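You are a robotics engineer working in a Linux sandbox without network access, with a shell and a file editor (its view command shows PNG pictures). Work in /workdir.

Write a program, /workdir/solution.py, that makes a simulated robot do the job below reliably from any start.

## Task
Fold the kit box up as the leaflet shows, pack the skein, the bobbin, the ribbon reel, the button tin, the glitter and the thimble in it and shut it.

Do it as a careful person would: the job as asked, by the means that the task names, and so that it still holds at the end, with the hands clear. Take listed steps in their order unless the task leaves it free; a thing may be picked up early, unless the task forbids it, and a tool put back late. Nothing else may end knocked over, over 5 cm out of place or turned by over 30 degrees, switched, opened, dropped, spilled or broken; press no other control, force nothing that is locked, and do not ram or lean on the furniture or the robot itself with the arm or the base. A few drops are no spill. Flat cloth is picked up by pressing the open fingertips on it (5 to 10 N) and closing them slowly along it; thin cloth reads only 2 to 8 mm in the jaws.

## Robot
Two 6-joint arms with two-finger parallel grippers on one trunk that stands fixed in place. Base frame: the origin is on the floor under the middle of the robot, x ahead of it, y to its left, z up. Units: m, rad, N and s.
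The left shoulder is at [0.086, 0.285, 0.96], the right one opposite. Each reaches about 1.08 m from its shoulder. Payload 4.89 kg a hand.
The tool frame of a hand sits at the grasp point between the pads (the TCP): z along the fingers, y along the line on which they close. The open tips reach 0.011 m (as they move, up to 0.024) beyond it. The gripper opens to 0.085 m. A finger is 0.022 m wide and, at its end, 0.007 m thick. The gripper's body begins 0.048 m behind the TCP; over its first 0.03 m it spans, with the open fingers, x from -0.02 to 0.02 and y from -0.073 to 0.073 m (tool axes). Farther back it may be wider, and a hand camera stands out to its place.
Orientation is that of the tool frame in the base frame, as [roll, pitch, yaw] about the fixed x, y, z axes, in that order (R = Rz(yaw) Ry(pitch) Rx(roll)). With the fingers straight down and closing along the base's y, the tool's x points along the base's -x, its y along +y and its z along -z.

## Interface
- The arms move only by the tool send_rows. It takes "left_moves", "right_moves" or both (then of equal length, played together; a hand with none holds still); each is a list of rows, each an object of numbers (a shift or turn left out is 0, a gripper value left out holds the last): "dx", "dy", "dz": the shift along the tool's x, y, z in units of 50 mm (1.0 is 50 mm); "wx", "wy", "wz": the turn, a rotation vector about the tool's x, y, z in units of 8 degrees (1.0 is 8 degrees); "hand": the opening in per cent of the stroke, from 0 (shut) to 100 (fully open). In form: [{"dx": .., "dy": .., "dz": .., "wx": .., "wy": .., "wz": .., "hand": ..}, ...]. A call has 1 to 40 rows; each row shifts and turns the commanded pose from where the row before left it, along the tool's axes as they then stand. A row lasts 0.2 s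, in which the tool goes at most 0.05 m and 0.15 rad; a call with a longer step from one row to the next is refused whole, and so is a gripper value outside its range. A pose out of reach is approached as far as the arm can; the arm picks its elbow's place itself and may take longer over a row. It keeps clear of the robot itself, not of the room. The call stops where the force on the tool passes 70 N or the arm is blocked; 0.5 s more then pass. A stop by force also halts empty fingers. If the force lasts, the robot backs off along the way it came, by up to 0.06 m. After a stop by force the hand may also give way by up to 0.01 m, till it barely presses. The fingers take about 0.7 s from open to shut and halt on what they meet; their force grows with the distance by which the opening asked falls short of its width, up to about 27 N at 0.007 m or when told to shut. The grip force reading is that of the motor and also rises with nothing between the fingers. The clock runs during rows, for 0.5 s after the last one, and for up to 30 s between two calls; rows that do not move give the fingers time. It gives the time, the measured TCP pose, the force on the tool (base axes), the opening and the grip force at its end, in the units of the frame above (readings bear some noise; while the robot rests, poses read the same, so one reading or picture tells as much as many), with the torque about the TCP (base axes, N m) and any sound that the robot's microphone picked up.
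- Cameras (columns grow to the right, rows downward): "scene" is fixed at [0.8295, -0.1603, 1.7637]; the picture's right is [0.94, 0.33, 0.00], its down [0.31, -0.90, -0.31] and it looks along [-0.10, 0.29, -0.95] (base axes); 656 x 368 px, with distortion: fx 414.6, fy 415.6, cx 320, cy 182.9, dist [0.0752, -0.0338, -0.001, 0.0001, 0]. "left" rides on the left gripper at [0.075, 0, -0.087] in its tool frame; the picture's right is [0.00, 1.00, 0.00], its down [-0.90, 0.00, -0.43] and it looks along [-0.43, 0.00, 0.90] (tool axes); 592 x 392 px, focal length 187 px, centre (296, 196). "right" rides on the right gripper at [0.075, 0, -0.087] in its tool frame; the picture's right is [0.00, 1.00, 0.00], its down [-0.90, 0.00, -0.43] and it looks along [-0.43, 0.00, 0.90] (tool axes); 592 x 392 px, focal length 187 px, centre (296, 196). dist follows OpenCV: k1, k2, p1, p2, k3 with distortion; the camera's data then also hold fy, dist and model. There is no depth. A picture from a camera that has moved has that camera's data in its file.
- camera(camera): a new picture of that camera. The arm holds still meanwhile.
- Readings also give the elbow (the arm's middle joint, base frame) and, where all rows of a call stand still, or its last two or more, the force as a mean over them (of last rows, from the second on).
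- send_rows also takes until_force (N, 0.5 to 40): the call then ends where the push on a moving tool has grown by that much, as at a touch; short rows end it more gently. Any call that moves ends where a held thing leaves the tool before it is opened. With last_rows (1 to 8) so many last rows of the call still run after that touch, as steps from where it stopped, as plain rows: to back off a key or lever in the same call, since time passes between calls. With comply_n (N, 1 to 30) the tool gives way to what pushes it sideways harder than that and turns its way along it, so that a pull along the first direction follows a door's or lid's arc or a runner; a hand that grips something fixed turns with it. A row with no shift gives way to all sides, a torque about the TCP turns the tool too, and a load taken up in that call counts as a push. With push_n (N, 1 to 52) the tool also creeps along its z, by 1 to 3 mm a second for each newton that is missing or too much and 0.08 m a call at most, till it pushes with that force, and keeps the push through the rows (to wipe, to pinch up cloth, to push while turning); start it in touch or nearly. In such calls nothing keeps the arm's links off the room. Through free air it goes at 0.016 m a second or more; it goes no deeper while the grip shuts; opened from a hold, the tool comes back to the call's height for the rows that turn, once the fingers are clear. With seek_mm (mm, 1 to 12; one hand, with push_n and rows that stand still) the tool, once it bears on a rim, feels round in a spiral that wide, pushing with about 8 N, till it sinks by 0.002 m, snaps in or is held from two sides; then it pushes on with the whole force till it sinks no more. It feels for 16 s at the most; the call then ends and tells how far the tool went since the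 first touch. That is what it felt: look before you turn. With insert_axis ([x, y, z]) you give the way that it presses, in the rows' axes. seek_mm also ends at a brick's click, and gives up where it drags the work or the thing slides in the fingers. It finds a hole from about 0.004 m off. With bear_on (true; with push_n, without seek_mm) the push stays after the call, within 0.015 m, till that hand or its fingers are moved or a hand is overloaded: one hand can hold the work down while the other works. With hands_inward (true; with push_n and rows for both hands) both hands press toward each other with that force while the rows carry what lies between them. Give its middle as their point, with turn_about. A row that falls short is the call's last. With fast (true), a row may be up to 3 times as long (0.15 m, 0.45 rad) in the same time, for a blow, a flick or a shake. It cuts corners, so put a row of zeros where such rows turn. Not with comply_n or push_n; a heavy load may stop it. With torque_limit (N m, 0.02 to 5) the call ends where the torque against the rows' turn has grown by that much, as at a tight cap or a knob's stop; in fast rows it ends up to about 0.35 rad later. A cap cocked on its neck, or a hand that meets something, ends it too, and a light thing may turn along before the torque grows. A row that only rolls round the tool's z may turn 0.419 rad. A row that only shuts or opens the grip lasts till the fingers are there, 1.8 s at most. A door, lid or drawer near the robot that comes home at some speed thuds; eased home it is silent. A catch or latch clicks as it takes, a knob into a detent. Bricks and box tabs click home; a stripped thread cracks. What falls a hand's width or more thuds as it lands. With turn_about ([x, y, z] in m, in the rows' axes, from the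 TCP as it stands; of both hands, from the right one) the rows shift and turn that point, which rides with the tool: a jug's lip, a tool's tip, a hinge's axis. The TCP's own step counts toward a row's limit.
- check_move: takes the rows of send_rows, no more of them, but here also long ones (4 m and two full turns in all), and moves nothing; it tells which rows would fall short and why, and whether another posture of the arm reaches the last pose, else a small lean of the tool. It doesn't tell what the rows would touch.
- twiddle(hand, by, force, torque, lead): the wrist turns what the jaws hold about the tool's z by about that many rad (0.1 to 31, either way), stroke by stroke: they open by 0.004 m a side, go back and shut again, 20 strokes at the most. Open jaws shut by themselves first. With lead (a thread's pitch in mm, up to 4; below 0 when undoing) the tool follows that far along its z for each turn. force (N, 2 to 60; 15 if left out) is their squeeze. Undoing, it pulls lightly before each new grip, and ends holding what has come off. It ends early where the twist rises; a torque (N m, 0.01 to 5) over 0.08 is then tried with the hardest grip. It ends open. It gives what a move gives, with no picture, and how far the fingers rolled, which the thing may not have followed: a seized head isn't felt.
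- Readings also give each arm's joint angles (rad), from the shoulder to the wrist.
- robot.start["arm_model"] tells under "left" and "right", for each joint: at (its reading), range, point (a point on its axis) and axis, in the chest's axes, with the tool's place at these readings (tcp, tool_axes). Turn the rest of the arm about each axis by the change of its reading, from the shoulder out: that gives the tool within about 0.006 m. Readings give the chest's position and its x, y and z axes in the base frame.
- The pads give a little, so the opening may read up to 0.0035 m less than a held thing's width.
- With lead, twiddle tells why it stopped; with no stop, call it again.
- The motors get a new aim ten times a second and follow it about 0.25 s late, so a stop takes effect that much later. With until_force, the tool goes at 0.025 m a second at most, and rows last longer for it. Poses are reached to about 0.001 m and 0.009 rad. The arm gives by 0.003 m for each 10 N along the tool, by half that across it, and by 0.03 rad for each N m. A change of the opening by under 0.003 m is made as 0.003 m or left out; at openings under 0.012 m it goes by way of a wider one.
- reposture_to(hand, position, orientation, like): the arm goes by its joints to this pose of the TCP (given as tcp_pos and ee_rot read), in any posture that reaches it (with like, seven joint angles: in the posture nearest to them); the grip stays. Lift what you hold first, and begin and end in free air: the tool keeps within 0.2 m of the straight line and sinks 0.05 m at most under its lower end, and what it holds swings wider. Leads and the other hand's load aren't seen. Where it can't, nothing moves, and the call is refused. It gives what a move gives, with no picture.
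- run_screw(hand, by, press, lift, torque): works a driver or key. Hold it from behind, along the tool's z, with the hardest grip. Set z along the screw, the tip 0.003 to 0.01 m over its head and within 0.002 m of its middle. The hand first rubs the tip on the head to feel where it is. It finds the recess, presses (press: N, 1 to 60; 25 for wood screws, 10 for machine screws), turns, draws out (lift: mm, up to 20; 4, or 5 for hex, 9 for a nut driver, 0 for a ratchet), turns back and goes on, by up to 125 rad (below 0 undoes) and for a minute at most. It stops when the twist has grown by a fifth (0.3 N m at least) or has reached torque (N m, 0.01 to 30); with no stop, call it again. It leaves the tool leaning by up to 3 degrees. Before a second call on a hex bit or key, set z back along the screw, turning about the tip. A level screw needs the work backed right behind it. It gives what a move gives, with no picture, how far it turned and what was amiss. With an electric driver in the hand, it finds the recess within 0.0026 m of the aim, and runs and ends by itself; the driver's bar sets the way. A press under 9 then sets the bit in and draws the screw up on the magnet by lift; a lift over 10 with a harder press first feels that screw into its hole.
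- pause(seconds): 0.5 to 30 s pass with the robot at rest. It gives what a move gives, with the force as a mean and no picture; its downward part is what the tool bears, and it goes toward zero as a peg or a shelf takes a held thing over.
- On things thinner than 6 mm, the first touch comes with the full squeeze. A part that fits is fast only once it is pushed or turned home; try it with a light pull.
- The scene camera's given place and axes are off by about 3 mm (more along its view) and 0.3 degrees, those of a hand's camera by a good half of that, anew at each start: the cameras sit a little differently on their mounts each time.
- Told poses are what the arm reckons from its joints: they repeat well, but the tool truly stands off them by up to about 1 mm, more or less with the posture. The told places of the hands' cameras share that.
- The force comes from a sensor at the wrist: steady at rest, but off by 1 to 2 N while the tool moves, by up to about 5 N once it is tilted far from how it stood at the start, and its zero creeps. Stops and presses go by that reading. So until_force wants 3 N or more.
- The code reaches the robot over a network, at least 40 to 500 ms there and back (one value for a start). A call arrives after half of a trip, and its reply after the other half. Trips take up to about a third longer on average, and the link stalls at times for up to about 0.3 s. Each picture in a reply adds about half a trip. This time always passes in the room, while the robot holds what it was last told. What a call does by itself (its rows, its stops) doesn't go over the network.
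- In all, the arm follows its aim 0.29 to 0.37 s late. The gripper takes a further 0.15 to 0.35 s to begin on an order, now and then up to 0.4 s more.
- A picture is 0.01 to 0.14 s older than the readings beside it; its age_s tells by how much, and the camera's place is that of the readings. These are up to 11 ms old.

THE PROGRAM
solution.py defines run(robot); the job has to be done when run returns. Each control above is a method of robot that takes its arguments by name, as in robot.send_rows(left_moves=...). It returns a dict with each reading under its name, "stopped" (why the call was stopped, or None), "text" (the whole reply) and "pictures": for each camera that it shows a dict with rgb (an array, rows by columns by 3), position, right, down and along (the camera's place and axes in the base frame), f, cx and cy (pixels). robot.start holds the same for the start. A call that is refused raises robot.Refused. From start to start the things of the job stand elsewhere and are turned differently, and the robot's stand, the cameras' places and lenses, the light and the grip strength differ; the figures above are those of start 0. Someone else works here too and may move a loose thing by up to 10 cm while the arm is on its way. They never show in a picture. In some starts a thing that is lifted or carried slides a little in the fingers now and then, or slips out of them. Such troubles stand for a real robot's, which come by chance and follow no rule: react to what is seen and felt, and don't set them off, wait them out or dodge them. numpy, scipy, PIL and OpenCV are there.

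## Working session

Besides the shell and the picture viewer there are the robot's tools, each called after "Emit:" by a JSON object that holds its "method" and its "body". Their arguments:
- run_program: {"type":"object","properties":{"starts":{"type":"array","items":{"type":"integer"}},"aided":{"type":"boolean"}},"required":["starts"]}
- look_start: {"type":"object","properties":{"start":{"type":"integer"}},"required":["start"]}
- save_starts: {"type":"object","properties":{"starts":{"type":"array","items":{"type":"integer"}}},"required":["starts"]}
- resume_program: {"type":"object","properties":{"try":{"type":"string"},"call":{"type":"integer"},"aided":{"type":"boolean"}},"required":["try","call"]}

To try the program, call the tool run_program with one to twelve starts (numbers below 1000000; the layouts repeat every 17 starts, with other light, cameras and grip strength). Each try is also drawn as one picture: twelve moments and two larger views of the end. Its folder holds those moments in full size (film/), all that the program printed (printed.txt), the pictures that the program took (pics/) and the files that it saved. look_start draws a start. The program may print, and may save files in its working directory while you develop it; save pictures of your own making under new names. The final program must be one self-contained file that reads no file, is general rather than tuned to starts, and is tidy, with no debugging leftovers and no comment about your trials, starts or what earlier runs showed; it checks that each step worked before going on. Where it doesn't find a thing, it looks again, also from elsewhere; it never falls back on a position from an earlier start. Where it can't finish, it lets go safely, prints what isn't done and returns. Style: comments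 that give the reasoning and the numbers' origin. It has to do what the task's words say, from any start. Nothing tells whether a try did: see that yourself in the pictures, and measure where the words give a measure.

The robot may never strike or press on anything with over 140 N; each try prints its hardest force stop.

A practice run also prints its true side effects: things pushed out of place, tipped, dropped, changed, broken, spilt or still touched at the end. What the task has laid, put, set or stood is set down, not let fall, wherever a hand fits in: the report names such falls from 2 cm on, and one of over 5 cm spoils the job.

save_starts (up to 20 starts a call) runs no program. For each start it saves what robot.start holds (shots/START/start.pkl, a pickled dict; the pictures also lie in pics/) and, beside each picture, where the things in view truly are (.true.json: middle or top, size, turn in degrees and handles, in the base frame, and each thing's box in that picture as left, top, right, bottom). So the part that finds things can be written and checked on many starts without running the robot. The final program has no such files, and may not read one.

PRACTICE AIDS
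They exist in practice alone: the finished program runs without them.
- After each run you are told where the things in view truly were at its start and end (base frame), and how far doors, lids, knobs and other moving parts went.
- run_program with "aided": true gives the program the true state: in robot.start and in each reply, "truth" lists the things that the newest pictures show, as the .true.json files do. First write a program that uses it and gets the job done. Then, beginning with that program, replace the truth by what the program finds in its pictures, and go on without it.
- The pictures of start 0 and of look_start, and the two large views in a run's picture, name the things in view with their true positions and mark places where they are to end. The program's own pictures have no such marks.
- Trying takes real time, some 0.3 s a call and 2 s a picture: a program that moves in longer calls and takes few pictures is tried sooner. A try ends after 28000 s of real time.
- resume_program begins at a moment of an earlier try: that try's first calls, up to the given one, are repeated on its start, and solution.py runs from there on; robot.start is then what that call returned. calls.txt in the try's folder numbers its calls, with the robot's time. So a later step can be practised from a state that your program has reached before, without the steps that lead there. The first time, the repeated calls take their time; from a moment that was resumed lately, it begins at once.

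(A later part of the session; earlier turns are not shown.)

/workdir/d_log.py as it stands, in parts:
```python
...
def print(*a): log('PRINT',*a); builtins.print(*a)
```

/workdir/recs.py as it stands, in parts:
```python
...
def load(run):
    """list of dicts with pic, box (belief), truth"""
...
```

```bash
cd /workdir && cat src/l_pack.py src/g_things.py
```

```text
# ---------------------------------------------------------------------------------------------
# Packing
# ---------------------------------------------------------------------------------------------

# The corners (u, v) of the part of the floor that ears, wings and flap keep clear of as the lid
# comes down.
PACKING = vec(-76, -78), vec(68, 78)
# A place (u, v) for each thing, the skein lying along v.  Packed in order, things and fingers
# then keep 10 from each other and from the walls.
SLOTS = {'skein': (-2, 32), 'bobbin': (46, 37), 'ribbon reel': (-6, -53), 'button tin': (45, -31),
         'glitter': (-48, -8), 'thimble': (-47, 42)}


# A thing in a hand, and the tool's pose in the thing's frame.
Load = collections.namedtuple('Load', 'side thing grasp')


def spare_room(thing, poses):
    """How far inside the packing area a thing lies, at each of these poses in the box's frame."""
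    outline = thing.outline(poses)[..., :2]
    return np.minimum(outline - PACKING[0], PACKING[1] - outline).min((1, 2))


def is_packed(job, thing, slack=4):
    """Whether a thing lies in the packing area, give or take what pictures can tell."""
    return spare_room(thing, (invert(job.box.frame) @ thing.frame)[None])[0] > -slack


def opening_for(thing, slope):
    """13 to spare a side; less where the jaws slope (a sine), or the lower one would be in the
    table before they are round the thing."""
    return thing.width + 26 - 22 * abs(slope)


def grasps(thing):
    """Costs, and tool poses in a thing's frame, for taking it by its sides.  The hand leans to
    reach far, best away from its camera; a round thing lets the jaws stay level then."""
    is_round = thing.tip != 90
    costs, poses = [], []
    for camera, lean, roll in itertools.product(
            range(0, 360, 15 if is_round else 180), (-25, -12, 0, 12, 22, 30, 37, 44),
            (0,) if is_round else (0, -10, 10, -20, 20, -27, 27, -33, 33, -38, 38)):
        axes = turn(heading(camera), roll) @ tool(camera, camera + 180, lean)
        # The pads' lowest corner stays 2.5 over the table, also while the jaws are still open.
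        wide = opening_for(thing, axes[2, 1])
        low = 2.5 + PAD_X * abs(axes[2, 0]) + (wide / 2 + 5) * abs(axes[2, 1])
        middle = UP * thing.height * (0.7 if is_round else 0.5)
        beyond = min((middle[2] - low) / -axes[2, 2], 11)
        if beyond > -5:
            poses.append(frame(middle + (beyond - reach(thing.width)) * axes[:, 2], axes))
            costs.append(abs(lean) / 20 + (roll / 14) ** 2)
    return np.array(costs), np.array(poses)


def places_in_box(job, thing):
    """Costs, and poses in the box's frame, of the free places nearest to a thing's slot."""
    offsets = np.arange(-10, 11) * np.abs(np.arange(-10, 11)) ** 0.5 * 3.5
    slot = vec(*SLOTS[thing.name], CARD)
    spots = grid(frame(slot), offsets, offsets).reshape(-1, 3)
    poses = np.array([level(spot, 90) for spot in spots[norm(spots - slot).argsort()]])
    free = job.room.clearance(thing.outline(job.box.frame @ poses) + 5 * UP) > 5
    poses = poses[free & (spare_room(thing, poses) >= 0)][:50]
    yaws = range(0, 360, 180 if thing.tip == 90 else 15)
    poses = np.concatenate([poses @ level(0 * UP, yaw) for yaw in yaws])
    return norm(poses[:, :3, 3] - slot) / 8, poses


def places_on_table(job, thing):
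    """The same for free places on the table near the box, where both arms reach well."""
    box, offsets = job.box, span(-360, 360, 30)
    spots = grid(box.frame, offsets, offsets).reshape(-1, 3)
    costs = norm(spots - box.origin) / 100 + norm(spots - thing.frame[:3, 3]) / 200
    free = ((job.room.clearance(spots[:, None] + 30 * UP) > 85) & (norm(spots - box.origin) > 150)
            & (job.room.inside(spots) > 60) & (norm(spots - thing.frame[:3, 3]) > 60)
            & (spots[:, 0] < 870))
    order = np.flatnonzero(free)[costs[free].argsort()][:30]
    swings = (0, -30, 30, -60, 60)
    poses = [invert(box.frame) @ level(spots[i], azimuth(thing.frame[:3, 0]) + swing)
             for i in order for swing in swings]
    return (costs[order, None] + np.abs(swings) / 100).ravel(), np.reshape(poses, (-1, 4, 4))


def take(job, side, name, grasp):
    """Take a thing from where it stands."""
    hands, thing = job.hands, job.room.things[name]
    pose, wide = thing.frame @ grasp, opening_for(thing, grasp[2, 1])
    hands.travel({side: (shifted(pose, -75 * pose[:3, 2]), wide)})
    hands.go(side, shifted(pose, -42 * pose[:3, 2]), touch='things')
    job.load = Load(side, job.room.things.pop(name), grasp)
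    # Feeling its way, as the thing may have been moved since the last picture.
    if hands.go(side, pose, step=5, touch='things', until_force=6):
        raise Trouble('a finger met something on the way down')
    # Jaws told to shut press with up to 45 N, which would crack the reel.  They go in by their
    # least step, which adds 20 N at most, till they hold firmly.  The skein gives by 12 till then.
    first = thing.width - (15 if name == 'skein' else 2.5)
    for opening in np.arange(first, 0.3 * thing.width, -3.2):
        hands.grip(side, opening, 'things')
        if hands.holds(side, 10):
            break
    hands.expect_hold(side, 0, wide - 4)


def bring(job, goal):
    """Carry the held thing, level, to over its `goal` in the box's frame.  It goes only as high as
    it has to, so that it would not fall far."""
    hands, (side, thing, grasp) = job.hands, job.load
    start, end = hands.pose[side] @ invert(grasp), job.box.frame @ goal
    yaw, swing = azimuth(start[:3, 0]), wrap(azimuth(end[:3, 0]) - azimuth(start[:3, 0]))
    shift = end[:3, 3] - start[:3, 3]
    # Of the two ways to turn, the one that does not take the last joint past its stop.
    for swing in (swing, swing - math.copysign(360, swing)):
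        count = math.ceil(max(norm(shift[:2]) / 15, abs(swing) / 7, 1))
        poses = np.array([level(start[:3, 3] + share * shift, yaw + share * swing)
                          for share in np.linspace(0, 1, count + 1)])
        if Posture(side, poses @ grasp).smooth():
            break
    heights, above = np.full(len(poses), np.inf), np.full(len(poses), True)
    for height in range(112, 10, -6):
        poses[:, 2, 3] = job.room.top + height
        spheres = Posture(side, poses @ grasp).spheres(thing.width)
        free = np.minimum(job.room.clearance(thing.outline(poses)), job.room.gap(spheres)) > 13
        above &= free | (heights == np.inf)
        heights[above & free] = height
    if heights.max() == np.inf:
        raise NoWay('something is in the way')
    # Rising and sinking by 10 a step at most, it is up in good time.
    steps = np.arange(len(poses))
    slopes = 10 * (np.abs(steps - steps[:, None]) - 1).clip(0)
    poses[:, 2, 3] = job.room.top + (heights - slopes).max(1)
    hands.go(side, *poses @ grasp, step=20, touch='things')
    hands.expect_hold(side, 0, STROKE)


def put(job, goal):
    """Lower the held thing till it stands, which is early if it has slid in the fingers."""
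    hands, (side, thing, grasp) = job.hands, job.load
    thing = thing.moved(job.box.frame @ goal)
    pose = thing.frame @ grasp
    height = hands.pose[side][2, 3] - pose[2, 3]
    hands.go(side, shifted(pose, height * UP), touch='things')
    if height > 50:
        hands.go(side, shifted(pose, 45 * UP), step=15, touch='things')
    hands.go(side, shifted(pose, -1.5 * UP), step=5, touch='things', until_force=4)
    if hands.pose[side][2, 3] > pose[2, 3] + 20:
        hands.go(side, shifted(pose, height * UP), step=15)
        raise Trouble('it met something on the way down')
    hands.grip(side, max(hands.width(side), thing.width) + 8, 'things')
    job.load = None
    hands.go(side, shifted(pose, -35 * pose[:3, 2]), shifted(pose, 50 * UP - 35 * pose[:3, 2]),
             step=15, touch='things')
    job.room.things[thing.name] = thing


def deliver(job, side, goal):
    bring(job, goal)
    put(job, goal)


def fetch(job, side, name, grasp, goal):
    take(job, side, name, grasp)
    deliver(job, side, goal)


def best_goals(job, side, thing, grasp, places, count):
    """The few cheapest (cost, goal) among `places` for a thing that is held in this way."""
    costs, goals = places
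    poses = job.box.frame @ goals @ grasp
    near = Posture(side, poses).spare > 1
    if not near.any():
        return []
    rows = np.stack([poses[near] @ frame(-back * UP) for back in (0, 18, 35)], axis=1)
    costs = costs[near] + job.rate(side, rows, thing.width + 8, 'things')[0]
    return [(costs[i], goals[near][i]) for i in costs.argsort()[:count] if costs[i] < np.inf]


def plan_fetch(job, name, find_places):
    """The cheapest Way to bring a thing to one of the places that find_places gives, or None."""
    without = job.twin()
    thing = without.room.things.pop(name)
    (costs, poses), places, options = grasps(thing), find_places(without, thing), []
    rows = thing.frame @ np.stack([poses @ frame(-75 * UP), poses], axis=1)
    for side in OTHER:
        totals = costs + without.rate(side, rows, np.repeat(opening_for(thing, poses[:, 2, 1]), 2),
                                      'things')[0]
        options += [(totals[i], i, side) for i in totals.argsort()[:12] if totals[i] < np.inf]
    best = None
    for total, i, side in sorted(options) if len(places[0]) else ():
        if best and total + places[0].min() + 1 > best.cost:
            break
        variants = [(costs[i] + cost, (side, name, poses[i], goal))
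                    for cost, goal in best_goals(without, side, thing, poses[i], places, 5)]
        way = job.plan(fetch, variants, job.parking)
        best = way if way and (not best or way.cost < best.cost) else best
    return best


def plan_deliver(job, find_places):
    """The same for the thing that is held."""
    side, thing, grasp = job.load
    goals = best_goals(job, side, thing, grasp, find_places(job, thing), 30)
    return job.plan(deliver, [(cost, (side, goal)) for cost, goal in goals], job.parking)


def plan_pack(job, name):
    """Straight into the box; or, if the hand has to lean too far for that, first nearer to it."""
    if job.load:
        thing, plan = job.load.thing, functools.partial(plan_deliver, job)
    else:
        thing, plan = job.room.things[name], functools.partial(plan_fetch, job, name)
    direct = plan(places_in_box)
    if direct and (direct.cost < 6 or norm(thing.frame[:3, 3] - job.box.origin) < 280):
        return direct
    way = plan(places_on_table) or direct
    if way is None:
        raise NoWay('the arms have no way to do it')
    return way


# ---------------------------------------------------------------------------------------------
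# The six things
# ---------------------------------------------------------------------------------------------

# Length, width and height of each, in the order of packing; all but the skein stand on end.
SIZES = {'skein': (81, 35, 32), 'bobbin': (28, 28, 27), 'ribbon reel': (46, 46, 19),
         'button tin': (42, 42, 21), 'glitter': (32, 32, 24), 'thimble': (20, 20, 22)}

# Paints, read off close pictures: red, green and blue in per cent of the table's brightness, and
# the share of the ground's colour that a shiny face mirrors.
GROUND, MIRROR, STEEL = (0, 0, 0, 1), (0, 0, 0, 0.75), (80, 81, 86, 0)
WHITE, WOOL, BAND = (133, 133, 137, 0), (126, 130, 140, 0), (43, 62, 53, 0)
WOOD, THREAD, HOLE = (107, 89, 67, 0), (10, 35, 15, 0), (50, 45, 40, 0)
RIBBON, PRINT, BLUE, GOLD = (50, 17, 17, 0), (125, 105, 108, 0), (45, 54, 88, 0), (93, 76, 38, 0)
MOTLEY = (45, 54, 88, -0.05)    # a share below zero marks print that is left out of comparisons
SHINE = (134, 134, 138, 0)      # a highlight: a spot on the thimble's dome, or a streak on its side

# Each thing is round about one axis.  Its profile lists rims on that axis: how far along it, the
# radius, and the paint of the band that leads there.
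PROFILES = {
    'skein': [(0, 3, WOOL), (3, 8, WOOL), (11, 14, WOOL), (25, 17, WOOL), (56, 17, BAND),
              (70, 14, WOOL), (78, 8, WOOL), (81, 3, WOOL)],
    'bobbin': [(0, 3, HOLE), (0, 14, WOOD), (2.5, 14, WOOD), (2.5, 12, WOOD), (24.5, 12, THREAD),
               (24.5, 14, WOOD), (27, 14, WOOD), (27, 2.5, WOOD), (27, 0, HOLE)],
    'ribbon reel': [(0, 23, WHITE), (1, 21, WHITE), (18, 21, RIBBON), (19, 23, WHITE),
                    (19, 21.5, WHITE), (19, 19.5, PRINT), (19, 5, WHITE), (19, 0, HOLE)],
    'button tin': [(0, 20, STEEL), (19, 21, MIRROR), (21, 20, STEEL), (21, 18, WHITE),
                   (21, 13, BLUE), (21, 0, MOTLEY)],
    'glitter': [(0, 15.5, GOLD), (24, 16, GOLD), (24, 13.5, GOLD), (24, 0, WHITE)],
    'thimble': [(0, 9.5, MIRROR), (17, 7, MIRROR), (21, 5, STEEL), (22, 0, STEEL),
                (15, 3.5, SHINE)],
    'lying thimble': [(0, 9.5, MIRROR), (17, 7.5, MIRROR), (22, 2.5, MIRROR), (2, 2.3, SHINE)]}
RING = np.array([heading(angle) for angle in range(0, 360, 15)])


class Thing:
    """One of the six things.  Its frame is level, under its middle, with x along its length.
    `tip` is the angle of its axis from upright: 90 if it lies along x, 180 if upside down."""

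    def __init__(self, name, pose, tip=0):
        self.name, self.frame, self.tip = name, pose, 90 if name == 'skein' else tip
        self.length, self.width, self.height = SIZES[name]
        if name != 'skein' and tip == 90:
            self.length, self.height = max(self.height, self.width), self.width

    def middle(self):
        return self.frame[:3, 3] + UP * self.height / 2

    def solid(self):
        return Solid(shifted(self.frame, UP * self.height / 2),
                     ((self.length - self.width) / 2, 0, self.height / 2), self.width / 2)

    def moved(self, pose):
        thing = copy.copy(self)
        thing.frame = pose
        return thing

    def outline(self, poses):
        """Points round its foot, for each of these poses."""
        along = span(-1, 1, 0.5)[:, None, None] * vec((self.length - self.width) / 2, 0, 0)
        points = np.unique((along + RING[1::2] * self.width / 2).reshape(-1, 3), axis=0)
        return points @ poses[:, :3, :3].transpose(0, 2, 1) + poses[:, None, :3, 3]

    def drawn(self, eye, cell):
        """Its paints as seen from `eye` on the level through its middle, at `cell` a pixel.  Its
        middle is the picture's."""
        lying = self.name == 'thimble' and self.tip == 90
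        heights, radii, paints = zip(*PROFILES['lying thimble' if lying else self.name])
        heights = vec(*heights) - max(heights) / 2
        axes = self.frame[:3, :3] @ turn((0, 1, 0), self.tip)
        rims = (vec(*radii)[:, None, None] * RING + heights[:, None, None] * UP) @ axes.T
        eye = eye - self.middle()
        flat = (eye + (rims - eye) * eye[2] / (eye[2] - rims[..., 2:]))[..., :2] / cell
        size = 2 * math.ceil(np.abs(flat).max() + 7 / cell) + 1
        # Painted three times too large, for smooth edges.  Bands far from the eye come first, of
        # those on one face the outer ones, and a highlight last.
        image = np.full((3 * size, 3 * size, 4), GROUND, np.float32)
        corners = np.round(16 * (3 * flat + 1.5 * size - 0.5)).astype(np.int32)
        bands = [[max(i - 1, 0), i] for i in range(len(paints))]
        bands.sort(key=lambda band: (paints[band[1]] == SHINE,
                                     -abs(heights[band] - eye @ axes[:, 2]).min(),
                                     -max(radii[i] for i in band)))
        for band in bands:
            hull = cv2.convexHull(corners[band].reshape(-1, 2))
            cv2.fillConvexPoly(image, hull, paints[band[1]], shift=4)
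        return cv2.resize(image, (size, size), interpolation=cv2.INTER_AREA)


# Brightness counts for 0.3 only against colour, as the arms' shadows change it.
TONE = np.float32(np.eye(3) - 0.7 / 3)


def likeness(thing, picture, room, shifts):
    """How well a picture shows a thing if it is shifted along x (columns) and y (rows), and how
    much that counts.

    The thing's drawing, in any light and on a ground of any colour, is fitted to the picture.  The
    likeness is the share that this explains of what bare ground would leave unexplained.
    """
    eye, middle, cell = picture.pose[:3, 3], thing.middle(), shifts[1] - shifts[0]
    pixel = norm(eye - middle) / picture.focal[0]
    # Views that are coarser than 3.5 a pixel or flatter than 30 degrees tell too little.
    if pixel > 3.5 or eye[2] - middle[2] < max(0.5 * norm(eye - middle), 60):
        return 0, 0
    paints = thing.drawn(eye, cell)
    half = len(paints) // 2
    offsets = shifts[0] + cell * np.arange(-half, len(shifts) + half)
    points = grid(frame(middle), offsets, offsets)
    pixels = picture.project(points)
    # Left out is what arms or box hide, and the table's edge, which would pass for a thing's.
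    ground = eye + (points - eye) * (eye[2] - room.top) / (eye[2] - middle[2])
    clear = (sample(picture.clear, pixels) > 0.9) & (room.inside(ground) > 2 + pixel)
    if clear.any() and norm(middle - room.box.origin) < 450:
        rays = points[1::3, 1::3] - eye
        depths = cast(room.box.panel_frames(), eye, rays.reshape(-1, 3))[1].reshape(rays.shape[:2])
        clear &= cv2.resize(np.float32(depths > 1), clear.shape) > 0.9
    if not clear.any():
        return 0, 0
    view = sample(picture.rgb, pixels)
    view[~clear] = np.median(view[clear], axis=0)
    view = cv2.GaussianBlur(view @ TONE, (0, 0), 1 / cell)
    # The thing and 5 of ground round it are compared.
    window = cell * cv2.distanceTransform(np.uint8(paints[..., 3] > 0.9), cv2.DIST_L2, 3) <= 5
    window &= paints[..., 3] > -0.02
    paints = cv2.GaussianBlur(paints, (0, 0), math.hypot(1, 0.8 * pixel) / cell)[window].T
    patches, seen = (sliding_window_view(image, window.shape, (0, 1))[..., window]
                     for image in (view, clear))
    patches = patches.reshape(len(shifts) ** 2, -1)
    energy = dot(patches, patches)

    def unexplained(ground, *own):
        parts = [*np.eye(3)[..., None] * ground, *np.argwhere(window).T - half, *own]
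        basis, scales = np.linalg.qr(np.reshape(np.broadcast_arrays(*parts), (len(parts), -1)).T)
        fit = patches @ np.float32(basis * np.sign(scales.diagonal()))
        fit[:, 5:] = fit[:, 5:].clip(0)     # light is never negative
        return energy - dot(fit, fit)

    bare = unexplained(1)
    # Glare and overexposure make the paints paler.
    left = np.minimum(*(unexplained(paints[3], TONE @ (paints[:3] + glare * (1 - paints[3])))
                        for glare in (0, 100)))
    share = (bare - left) / (bare + 1.5 * patches.shape[1])     # 1.5 is the square of the grain
    return (share.clip(0).reshape(len(shifts), -1),
            np.interp(seen.mean(-1), (0.65, 0.9), (0, 1)) * min(1, (1.7 / pixel) ** 2))


# A thing, its mean likeness there, and how many good views of that place the mean is worth.
Match = collections.namedtuple('Match', 'thing likeness views')


def best_match(room, guesses, pictures, shifts):
    """The best Match among guesses at one thing, each shifted over a grid."""
    solids = room.fixed_solids() + [thing.solid() for name, thing in room.things.items()
                                    if name != guesses[0].name]
    best = Match(guesses[0], -1, 0)
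    for guess in guesses:
        points = grid(frame(guess.middle()), shifts, shifts)
        gaps = np.min([solid.distance(points) for solid in solids], axis=0) - guess.width / 2
        free = (room.inside(points) > 0) & (gaps > -6)
        pairs = [likeness(guess, picture, room, shifts) for picture in pictures if free.any()]
        views = free * sum(weight for _, weight in pairs)
        means = free * sum(share * weight for share, weight in pairs) / np.maximum(views, 1)
        if means.max() > best.likeness:
            at = np.unravel_index(means.argmax(), means.shape)
            thing = guess.moved(shifted(guess.frame, points[at] - guess.middle()))
            best = Match(thing, means[at], views[at])
    return best


def match_near(room, thing, pictures):
    """The best Match within 8 of where a thing is taken to be."""
    turns = span(-15, 15, 3) if thing.tip == 90 else [0]
    return best_match(room, [thing.moved(thing.frame @ level(0 * UP, angle)) for angle in turns],
                      pictures, span(-8, 8, 1))


def match_far(room, name, pictures, middle, far, tips=(0, 90, 180)):
    """The best Match within `far` of `middle`.  A thing is drawn anew for each square of 100, as it
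    is seen from another angle there."""
    offsets = np.arange(50 - far, far, 100)
    spots, matches = grid(frame(vec(*middle[:2], room.top)), offsets, offsets).reshape(-1, 3), []
    for tip in [90] if name == 'skein' else tips:
        turns = [0] if tip != 90 else range(0, 180, 20) if name == 'skein' else range(0, 360, 30)
        guesses = [Thing(name, level(spot, angle), tip) for spot in spots for angle in turns]
        rough = best_match(room, guesses, pictures, span(-50, 50, 3.2))
        matches.append(match_near(room, rough.thing, pictures))
    # A thing is taken to be tipped only if that fits clearly better.
    return max(matches, key=lambda match: match.likeness + 0.1 * (match.thing.tip == 0))
```

```bash
cd /workdir && grep -v "^    off\|begin" runs/074_start62/log.txt | cut -c1-160 | sed -n 1,200p | grep -v " t[0-9]" | head -90; ls runs/074_start62/pics | head -60
```

```text
    TRUE skein [895. 345. 756.] inbox [334.3 -85.6  15.3] yaw 115.0 tilt 0
    TRUE bobbin [790. 295. 753.] inbox [ 221.6 -113.9   12.3] yaw -52.0 tilt 0
    TRUE ribbon reel [892. 237. 749.] inbox [ 310.2 -190.9    8.3] yaw -12.0 tilt 0
    TRUE button tin [799. 210. 750.] inbox [ 213.7 -199.     9.3] yaw -106.0 tilt 0
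    TRUE glitter [895. 527. 752.] inbox [370.1  92.9  11.3] yaw 159.0 tilt 0
    TRUE thimble [915. 421. 751.] inbox [368.9 -15.   10.3] yaw -44.0 tilt 0
3   pic left true@[-1.   2.1] -0.3 tilt0
5   pic left true@[-1.   2.1] -0.3 tilt0
8   pic right true@[-1.   2.1] -0.3 tilt0
11   pic right true@[-1.   2.1] -0.3 tilt0
13   pic left true@[-1.   2.1] -0.3 tilt0
22   pic left true@[-1.   0.2] -0.4 tilt0
25   pic left true@[-1.   0.2] -0.4 tilt0
27   pic left true@[-1.   0.2] -0.4 tilt0
29   pic left true@[-1.   0.2] -0.4 tilt0
      near skein 90 0.80/4.8 12
      near bobbin 0 0.88/5.3 12
      near ribbon reel 0 0.62/2.3 12
      near button tin 0 0.35/0.9 12
31   pic left true@[-1.   0.2] -0.4 tilt0
      near button tin 90 0.28/1.0 1
      near button tin 180 0.20/0.9 1
33   pic left true@[-1.   0.2] -0.4 tilt0
      near button tin 0 0.08/1.1 2
      near button tin 0 0.08/1.1 2
      near button tin 90 0.28/2.0 2
      near button tin 180 0.16/1.0 2
35   pic left true@[-1.   0.2] -0.4 tilt0
      near button tin 0 0.14/1.0 3
      near button tin 0 0.14/1.0 3
      near button tin 90 0.28/3.0 3
      near button tin 180 0.12/0.9 3
37   pic left true@[-1.   0.2] -0.4 tilt0
      near button tin 0 0.17/0.9 3
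      near button tin 0 0.18/0.9 3
      near button tin 90 0.22/1.0 3
      near button tin 180 0.18/2.2 3
39   pic left true@[-1.   0.2] -0.4 tilt0
      near button tin 0 0.14/0.9 3
      near button tin 0 0.09/2.7 3
      near button tin 90 0.26/0.8 3
      near button tin 180 0.20/1.0 3
41   pic left true@[-1.   0.2] -0.4 tilt0
      near button tin 0 0.15/1.1 3
      near button tin 0 0.00/0.6 3
      near button tin 90 0.29/1.0 3
      near button tin 180 0.18/1.8 3
43   pic left true@[-1.   0.2] -0.4 tilt0
      near button tin 0 0.15/1.0 3
      near button tin 0 0.16/1.0 3
      near button tin 90 0.48/1.0 3
      near button tin 180 0.33/1.0 3
45   pic left true@[-1.   0.2] -0.4 tilt0
47   pic left true@[-1.   0.2] -0.4 tilt0
      near button tin 0 0.00/2.0 2
      near button tin 90 0.21/2.0 2
      near button tin 180 0.11/2.0 2
49   pic left true@[-1.   0.2] -0.4 tilt0
      near button tin 90 0.29/2.0 3
      near button tin 180 0.14/1.8 3
51   pic left true@[-1.   0.2] -0.4 tilt0
      near button tin 0 0.07/1.6 3
      near button tin 90 0.35/1.0 3
      near button tin 180 0.17/1.8 3
53   pic left true@[-1.   0.2] -0.4 tilt0
55   pic left true@[-1.   0.2] -0.4 tilt0
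      near button tin 0 0.00/2.0 2
      near button tin 90 0.17/2.0 2
      near button tin 180 0.16/2.0 2
57   pic left true@[-1.   0.2] -0.4 tilt0
      near button tin 0 0.01/1.7 3
      near button tin 90 0.26/0.8 3
      near button tin 180 0.27/2.0 3
59   pic left true@[-1.   0.2] -0.4 tilt0
      near button tin 0 0.04/2.5 3
      near button tin 90 0.40/2.6 3
      near button tin 180 0.35/1.0 3
61   pic left true@[-1.   0.2] -0.4 tilt0
63   pic left true@[-1.   0.2] -0.4 tilt0
      near button tin 0 0.04/2.0 2
      near button tin 90 0.40/2.0 2
      near button tin 180 0.16/2.0 2
      near button tin 0 0.05/1.5 2
      near button tin 90 0.41/2.0 2
      near button tin 180 0.25/0.8 2
65   pic left true@[-1.   0.2] -0.4 tilt0
67   pic left true@[-1.   0.2] -0.4 tilt0
      near button tin 0 0.03/2.0 2
      near button tin 90 0.40/2.0 2
      near button tin 180 0.16/2.0 2
000_left.json
000_left.png
000_right.json
000_right.png
000_scene.json
000_scene.png
004_left.json
004_left.png
006_left.json
006_left.png
010_right.json
010_right.png
014_right.json
014_right.png
016_left.json
016_left.png
027_left.json
027_left.png
031_left.json
031_left.png
033_left.json
033_left.png
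035_left.json
035_left.png
038_left.json
038_left.png
040_left.json
040_left.png
043_left.json
043_left.png
046_left.json
046_left.png
048_left.json
048_left.png
051_left.json
051_left.png
054_left.json
054_left.png
056_left.json
056_left.png
059_left.json
059_left.png
061_left.json
061_left.png
064_left.json
064_left.png
067_left.json
067_left.png
069_left.json
069_left.png
071_left.json
071_left.png
074_left.json
074_left.png
076_left.json
076_left.png
079_left.json
079_left.png
081_left.json
081_left.png
```

```bash
cd /workdir && awk '/===== pack the ribbon reel/{f=1} f' runs/074_start52/log.txt | grep -v "^    off" | cut -c1-200 | head -60; cat t_tin.py
```

```text
===== pack the ribbon reel call 321
    begin 1.0 fetch ['left', 'button tin', '', ''] least 21 
322 t629 L[250.1 220.8  76.2] F[-0.  0.  0.] w67.8  
323   pic left true@[ 1.  -1.4] -0.3 tilt0 rfe=90 ls=90 lfe=90 fw=89 wt=92 iw=88 rw=89
      near button tin 0 0.76/1.0 1
      near glitter 0 0.57/1.0 1
      near thimble 0 0.58/1.0 1
    begin 1.0 fetch ['left', 'button tin', '', ''] least 21 
324 t630 L[250.  220.9  42.9] F[-0. -1. -0.] w67.8  
325 t632 L[250.1 220.9   1.2] F[-1.  0.  0.] w67.8  
326 t634 L[249.1 220.5   1.1] F[-0.  0.  0.] w41.6 g17  
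327   pic left true@[ 1.  -1.4] -0.3 tilt0 rfe=90 ls=90 lfe=90 fw=89 wt=92 iw=88 rw=89
328   pic right true@[ 1.  -1.4] -0.3 tilt0 rfe=90 ls=90 lfe=90 fw=89 wt=92 iw=88 rw=89
    locate 2 0.5 ['260/338'] est@[589.9 225.1 739.8] -1.9 rs=90 rfe=90 rbe=93 ls=90 lfe=90 lbe=92 fw=90 wt=90 iw=90 bw=34 flap=70 rw=89 lw=91 | true@[ 0.1 -0. ] -0.1 tilt0 rfe=90 ls=90 lfe=90 fw=89 wt
    begin 0.8 deliver ['left', ''] least 21 
329 t640 L[75.9  4.5 73.8] F[ 0. -0. -0.] w39.7 STOP stopped in row 21 (left hand): the held thing left the tool; the commanded  ['stopped in row 21 (left hand): the held thing left the tool; the comm
PRINT The button tin gave trouble: stopped in row 21 (left hand): the held thing left the tool
330 t642   
331 t643 L[76.   4.5 73.9] F[ 0. -0. -0.] w50.6  
332 t644 L[75.8  4.1 74.7] F[ 0. -1. -0.] w50.6  
    begin 0.1 look_from ['left', ''] least 85 
333 t646 L[108.8  38.9 159.9] F[-0.  0. -0.] w85.0  
    TRUE bobbin [635. 264. 756.] inbox [43.8 40.4 16.2] yaw 44.0 tilt 0
    TRUE button tin [642. 155. 764.] inbox [ 54.4 -68.3  24.2] yaw -84.0 tilt 90
334   pic left true@[ 0.1 -0. ] -0.1 tilt0 rs=90 rfe=90 ls=90 lfe=90 lbe=91 fw=89 wt=92 iw=88
      near button tin 90 0.32/0.9 1
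    begin 0.2 look_from ['left', ''] least 85 
335 t650 L[151.5  53.  149.8] F[0. 0. 0.] w85.0  
336   pic left true@[ 0.1 -0. ] -0.1 tilt0 rs=90 rfe=90 ls=90 lfe=90 lbe=91 fw=89 wt=92 iw=88
    begin 0.2 look_from ['left', ''] least 85 
337 t653 L[149.3 103.1 149.2] F[ 0. -0. -1.] w85.0  
338   pic left true@[ 0.1 -0. ] -0.1 tilt0 rs=90 rfe=90 ls=90 lfe=90 lbe=91 fw=89 wt=92 iw=88
      near button tin 90 0.17/2.0 2
      near button tin 180 0.17/2.0 2
    begin 0.1 look_from ['left', ''] least 85 
339 t655 L[124.7   4.8 159.5] F[0. 0. 0.] w85.0  
340   pic left true@[ 0.1 -0. ] -0.1 tilt0 rs=90 rfe=90 ls=90 lfe=90 lbe=91 fw=89 wt=92 iw=88
      near button tin 0 0.00/0.6 3
      near button tin 90 0.17/1.9 3
      near button tin 180 0.13/2.9 3
    begin 0.1 look_from ['left', ''] least 85 
341 t660 L[108.7  39.4 159. ] F[ 0. -0.  0.] w85.0  
342   pic left true@[ 0.1 -0. ] -0.1 tilt0 rs=90 rfe=90 ls=90 lfe=90 lbe=91 fw=89 wt=92 iw=88
      near button tin 90 0.13/2.7 3
      near button tin 180 0.13/2.9 3
    begin 0.4 look_from ['left', ''] least 85 
343 t667 L[150.8 -15.4 148.7] F[-1.  0. -0.] w85.0  
344   pic left true@[ 0.1 -0. ] -0.1 tilt0 rs=90 rfe=90 rbe=93 ls=90 lfe=90 fw=89 wt=92 iw=88
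      near button tin 90 0.12/1.0 3
      near button tin 180 0.02/0.9 3
    begin 0.3 look_from ['left', ''] least 85 
345 t672 L[-35.1  -7.2 148.9] F[ 1. -1.  0.] w85.0  
346   pic left true@[ 0.1 -0. ] -0.1 tilt0 rs=90 rbe=93 ls=90 lbe=91 wt=92 iw=88 bw=35 lid=-2
      near button tin 90 0.20/1.0 3
      near button tin 180 0.00/0.9 3
    begin 0.6 look_from ['left', ''] least 85 
347 t680 L[139.8 302.8 149. ] F[-1. -0.  0.] w85.0  
348   pic left true@[ 0.1 -0. ] -0.1 tilt0 ls=90 lfe=90 lbe=91 fw=89 wt=92 iw=88 rw=89
      near button tin 0 0.00/0.9 3
      near button tin 90 0.45/1.0 3
from dev import *
import sys
C=pickle.load(open('tmp/tin.pkl','rb'))
def fat(p):
    q=copy.copy(p); q.rgb=p.rgb.astype(np.float32); q.clear=p.clear.astype(np.float32); return q
def test(name='button tin',false=True):
    good,bad,err=[],[],[]
    for i,c in enumerate(C):
        if name not in c['T']: continue
        room=Room(); room.table,room.leaflet=c['table'],c['leaflet']; room.box=Box(*c['box'][:2]); room.box.angle=c['box'][2]
        t=c['T'][name]; th=Thing(name,level(vec(*1000*vec(*t['centre'][:2]),740),t['yaw'])); p=fat(c['pic'])
        m=match_near(room,th,[p])
        if m.views<0.9: continue
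        good.append(m.likeness); err.append(norm(m.thing.frame[:2,3]-th.frame[:2,3]))
        if false and i%3==0:
            room.things['x']=th; bad.append(match_far(room,name,[p],th.middle(),150,[0]).likeness)
    print(len(good),'true',np.percentile(good,[0,3,10,25,50]).round(2),'err',np.percentile(err,[50,90,100]).round(1),'false',np.percentile(bad or [0],[50,90,100]).round(2),flush=True)
if __name__=='__main__': test()
```

```bash
cd /workdir && cat dev.py t_state.py | head -80; python - <<'E'
from PIL import Image
import glob
fs=['000_scene','000_left','004_left','006_left','010_right','014_right','027_left','031_left','033_left','035_left','038_left','040_left']
W,H=592,392
im=Image.new('RGB',(W*3,H*4))
for i,f in enumerate(fs):
    im.paste(Image.open(f'runs/074_start62/pics/{f}.png').convert('RGB'),(i%3*W,i//3*H))
im.save('tmp/m.png')
E
```

```text
from core import *
import core,json,pickle,glob,time,lay
np.set_printoptions(suppress=True,precision=2,linewidth=200)
def mounts0(): return {c:np.zeros(6) for c in (LEFT,RIGHT,'scene')}
def pose_of(d,h): return frame(np.array(d[h+'_tcp_pos'])*1000,Rotation.from_euler('xyz',d[h+'_ee_rot']).as_matrix())
def arms_of(d): return [Posture(h,pose_of(d,h)).spheres(min(85,d[h+'_width']*1000)) for h in (LEFT,RIGHT)]
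def start_pics(i):
    d=pickle.load(open(f'/workdir/shots/{i}/start.pkl','rb')); m=mounts0()
    return [Picture(s,c,arms_of(d),m) for c,s in d['pictures'].items()]
def shot(prefix):
    c=json.load(open(prefix+'.json')); c['rgb']=cv2.imread(prefix+'.png')[:,:,::-1].copy(); return c
def draw(pic,box=None,k=2,mask=True):
    im=np.clip(pic.rgb,0,255).astype(np.uint8)[:,:,::-1].copy()
    if mask: im[pic.clear<0.5,0]=np.clip(im[pic.clear<0.5,0].astype(int)+70,0,255)
    im=cv2.resize(im,None,fx=k,fy=k,interpolation=cv2.INTER_CUBIC)
    if box is not None:
        n,pl,px,nr,ln=visible_edges(box,pic,PANELS); m=edge_misses(pic,px,nr,ln,2)
        for p,mm in zip(px,m):
            cv2.circle(im,tuple(np.round(((p+0.5)*k-0.5)*8).astype(int).tolist()),8,(0,255,0) if abs(mm)<1 else (0,255,255) if abs(mm)<3 else (255,0,255),-1,cv2.LINE_AA,3)
    return im
def sheet(ims,cols,path='/workdir/tmp/a.png'):
    H=max(i.shape[0] for i in ims); W=max(i.shape[1] for i in ims); out=np.zeros((H*-(-len(ims)//cols),W*cols,3),np.uint8)
    for k,i in enumerate(ims): out[H*(k//cols):H*(k//cols)+i.shape[0],W*(k%cols):W*(k%cols)+i.shape[1]]=i
    cv2.imwrite(path,out)
# load a saved state offline: job=load(run,mark)
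from dev import *
import core,pickle
from fake import Fake
def load(run,mark):
    st=pickle.load(open(f'/workdir/runs/{run}/states.pkl','rb'))[mark]
    j=Job(Fake(0)); j.__dict__.update(st['job']); j.room.__dict__.update(st['room'])
    o,y,a=st['room']['box']; j.room.box=Box(o,y); j.room.box.angle=a
    j.room.things={}
    for n,d in st['room']['things'].items(): t=Thing.__new__(Thing); t.__dict__.update(d); j.room.things[n]=t
    j.hands.pose,j.hands.opening,j.hands.zero=st['pose'],st['opening'],st['zero']
    return j
```

View /workdir/tmp/m.png

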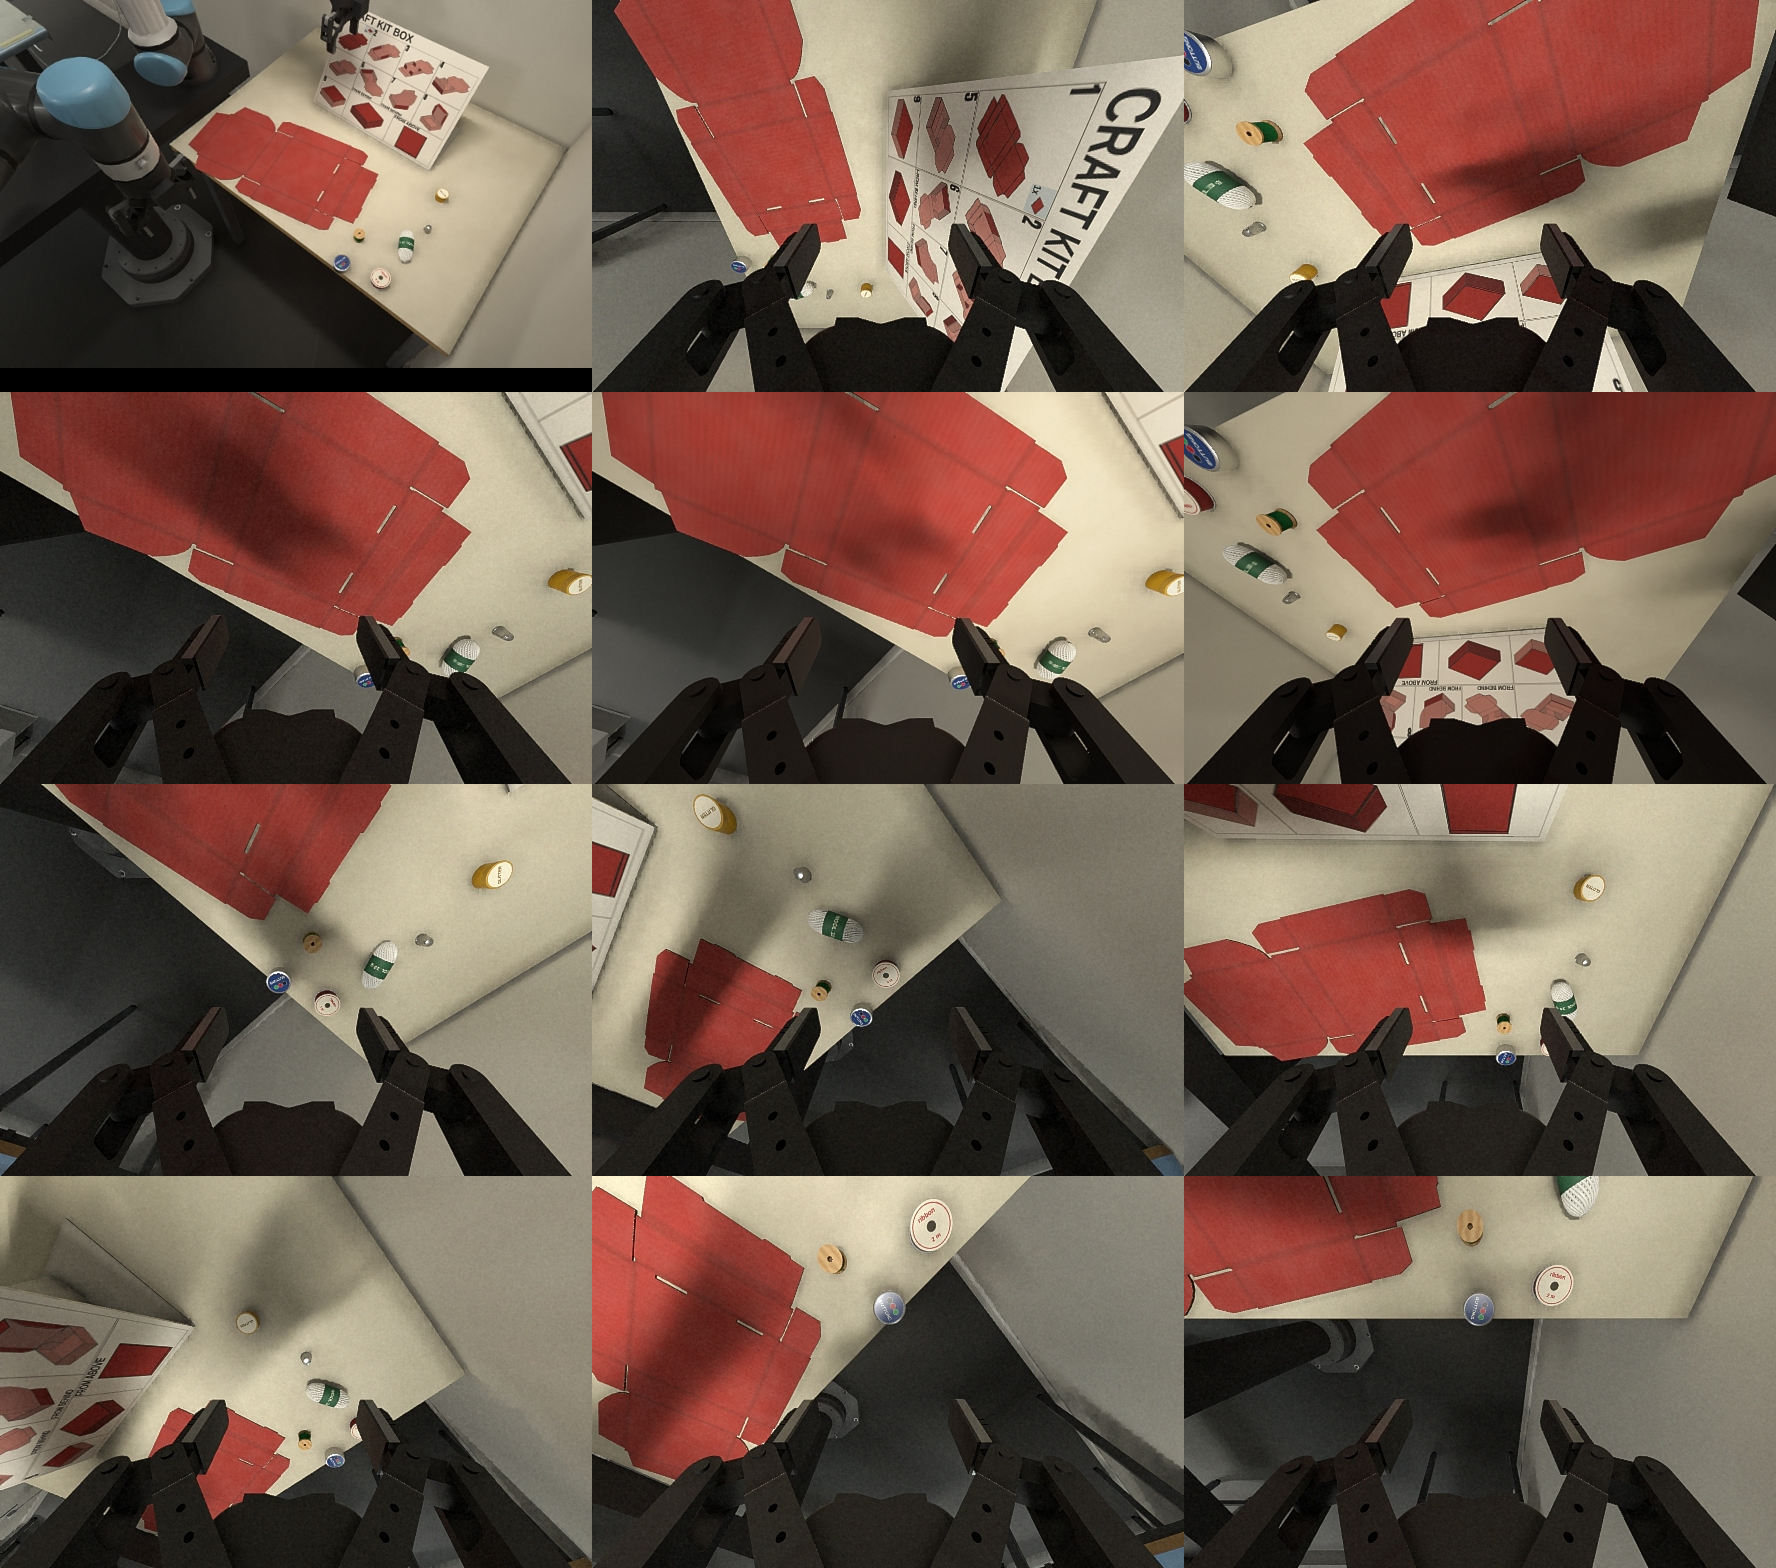

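```bash
cd /workdir && ls runs/074_start52/pics | grep png | tail -32 | tr '\n' ' '; python - <<'E'
from PIL import Image
import glob
fs=sorted(glob.glob('runs/074_start52/pics/*.png'))
import pickle
R=pickle.load(open('runs/074_start52/rec.pkl','rb'))
print(len(fs),len(R))
ns=[r['n'] for r in R]; i=ns.index(334); fs=fs[3:][i:i+6]; print(fs)
W,H=592,392
im=Image.new('RGB',(W*3,H*2))
for i,f in enumerate(fs):
    im.paste(Image.open(f).convert('RGB'),(i%3*W,i//3*H))
im.save('tmp/m.png')
E
cat recs.py
```

```text
355_left.png 361_left.png 363_left.png 368_left.png 369_right.png 375_left.png 377_left.png 379_left.png 381_left.png 383_left.png 385_left.png 388_left.png 390_left.png 392_left.png 394_left.png 396_left.png 398_left.png 400_left.png 402_left.png 405_left.png 407_left.png 409_left.png 411_left.png 413_left.png 415_left.png 417_left.png 419_left.png 421_left.png 424_left.png 426_left.png 428_left.png 430_left.png 109 106
['runs/074_start52/pics/375_left.png', 'runs/074_start52/pics/377_left.png', 'runs/074_start52/pics/379_left.png', 'runs/074_start52/pics/381_left.png', 'runs/074_start52/pics/383_left.png', 'runs/074_start52/pics/385_left.png']
from dev import *
import re
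def load(run):
    """list of dicts with pic, box (belief), truth"""
    run=glob.glob(f'/workdir/runs/{run}*')[0]; rec=pickle.load(open(run+'/rec.pkl','rb'))
    files=sorted(f[:-4] for f in glob.glob(run+'/pics/*.png') if '/000_' not in f)
    js=[json.load(open(f+'.json')) if __import__('os').path.exists(f+'.json') else None for f in files]
    out=[]; k=0
    for r in rec:
        cam,s=list(r['pictures'].items())[0]
        while k<len(files) and not (files[k].endswith(cam) and (cam=='scene' or np.allclose(js[k]['position'],s['position'],atol=2e-4))): k+=1
        if k>=len(files): break
        s=dict(s,rgb=cv2.imread(files[k]+'.png')[:,:,::-1].copy()); k+=1
        b=None
        if r['box']: b=Box(*r['box'][:2]); b.angle=dict(r['box'][2])
        tt=r.get('truth') or []; tt=tt.get('things',tt) if isinstance(tt,dict) else tt
        out.append(dict(n=r['n'],pic=Picture(s,cam,arms_of(r),copy.deepcopy(r['mounts'])),box=b,truth={t['name']:t for t in tt},file=files[k-1],r=r))
    return out
TNAME={'right side':'left side','left side':'right side','right front ear':'left front ear','left front ear':'right front ear','right back ear':'left back ear','left back ear':'right back ear','right wing':'left lid wing','left wing':'right lid wing','flap':'lid flap'}
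def true_box(e):
    b=e['box'].bent({}); t=e['truth']['kit box']; b.origin[:2]=1000*vec(*t['centre'][:2]); b.yaw=t['yaw']-90
    for n in PANELS:
        t=e['truth'].get('kit box '+TNAME.get(n,n))
        if t and 'now' in t: b.angle[n]=t['now']
    return b
```

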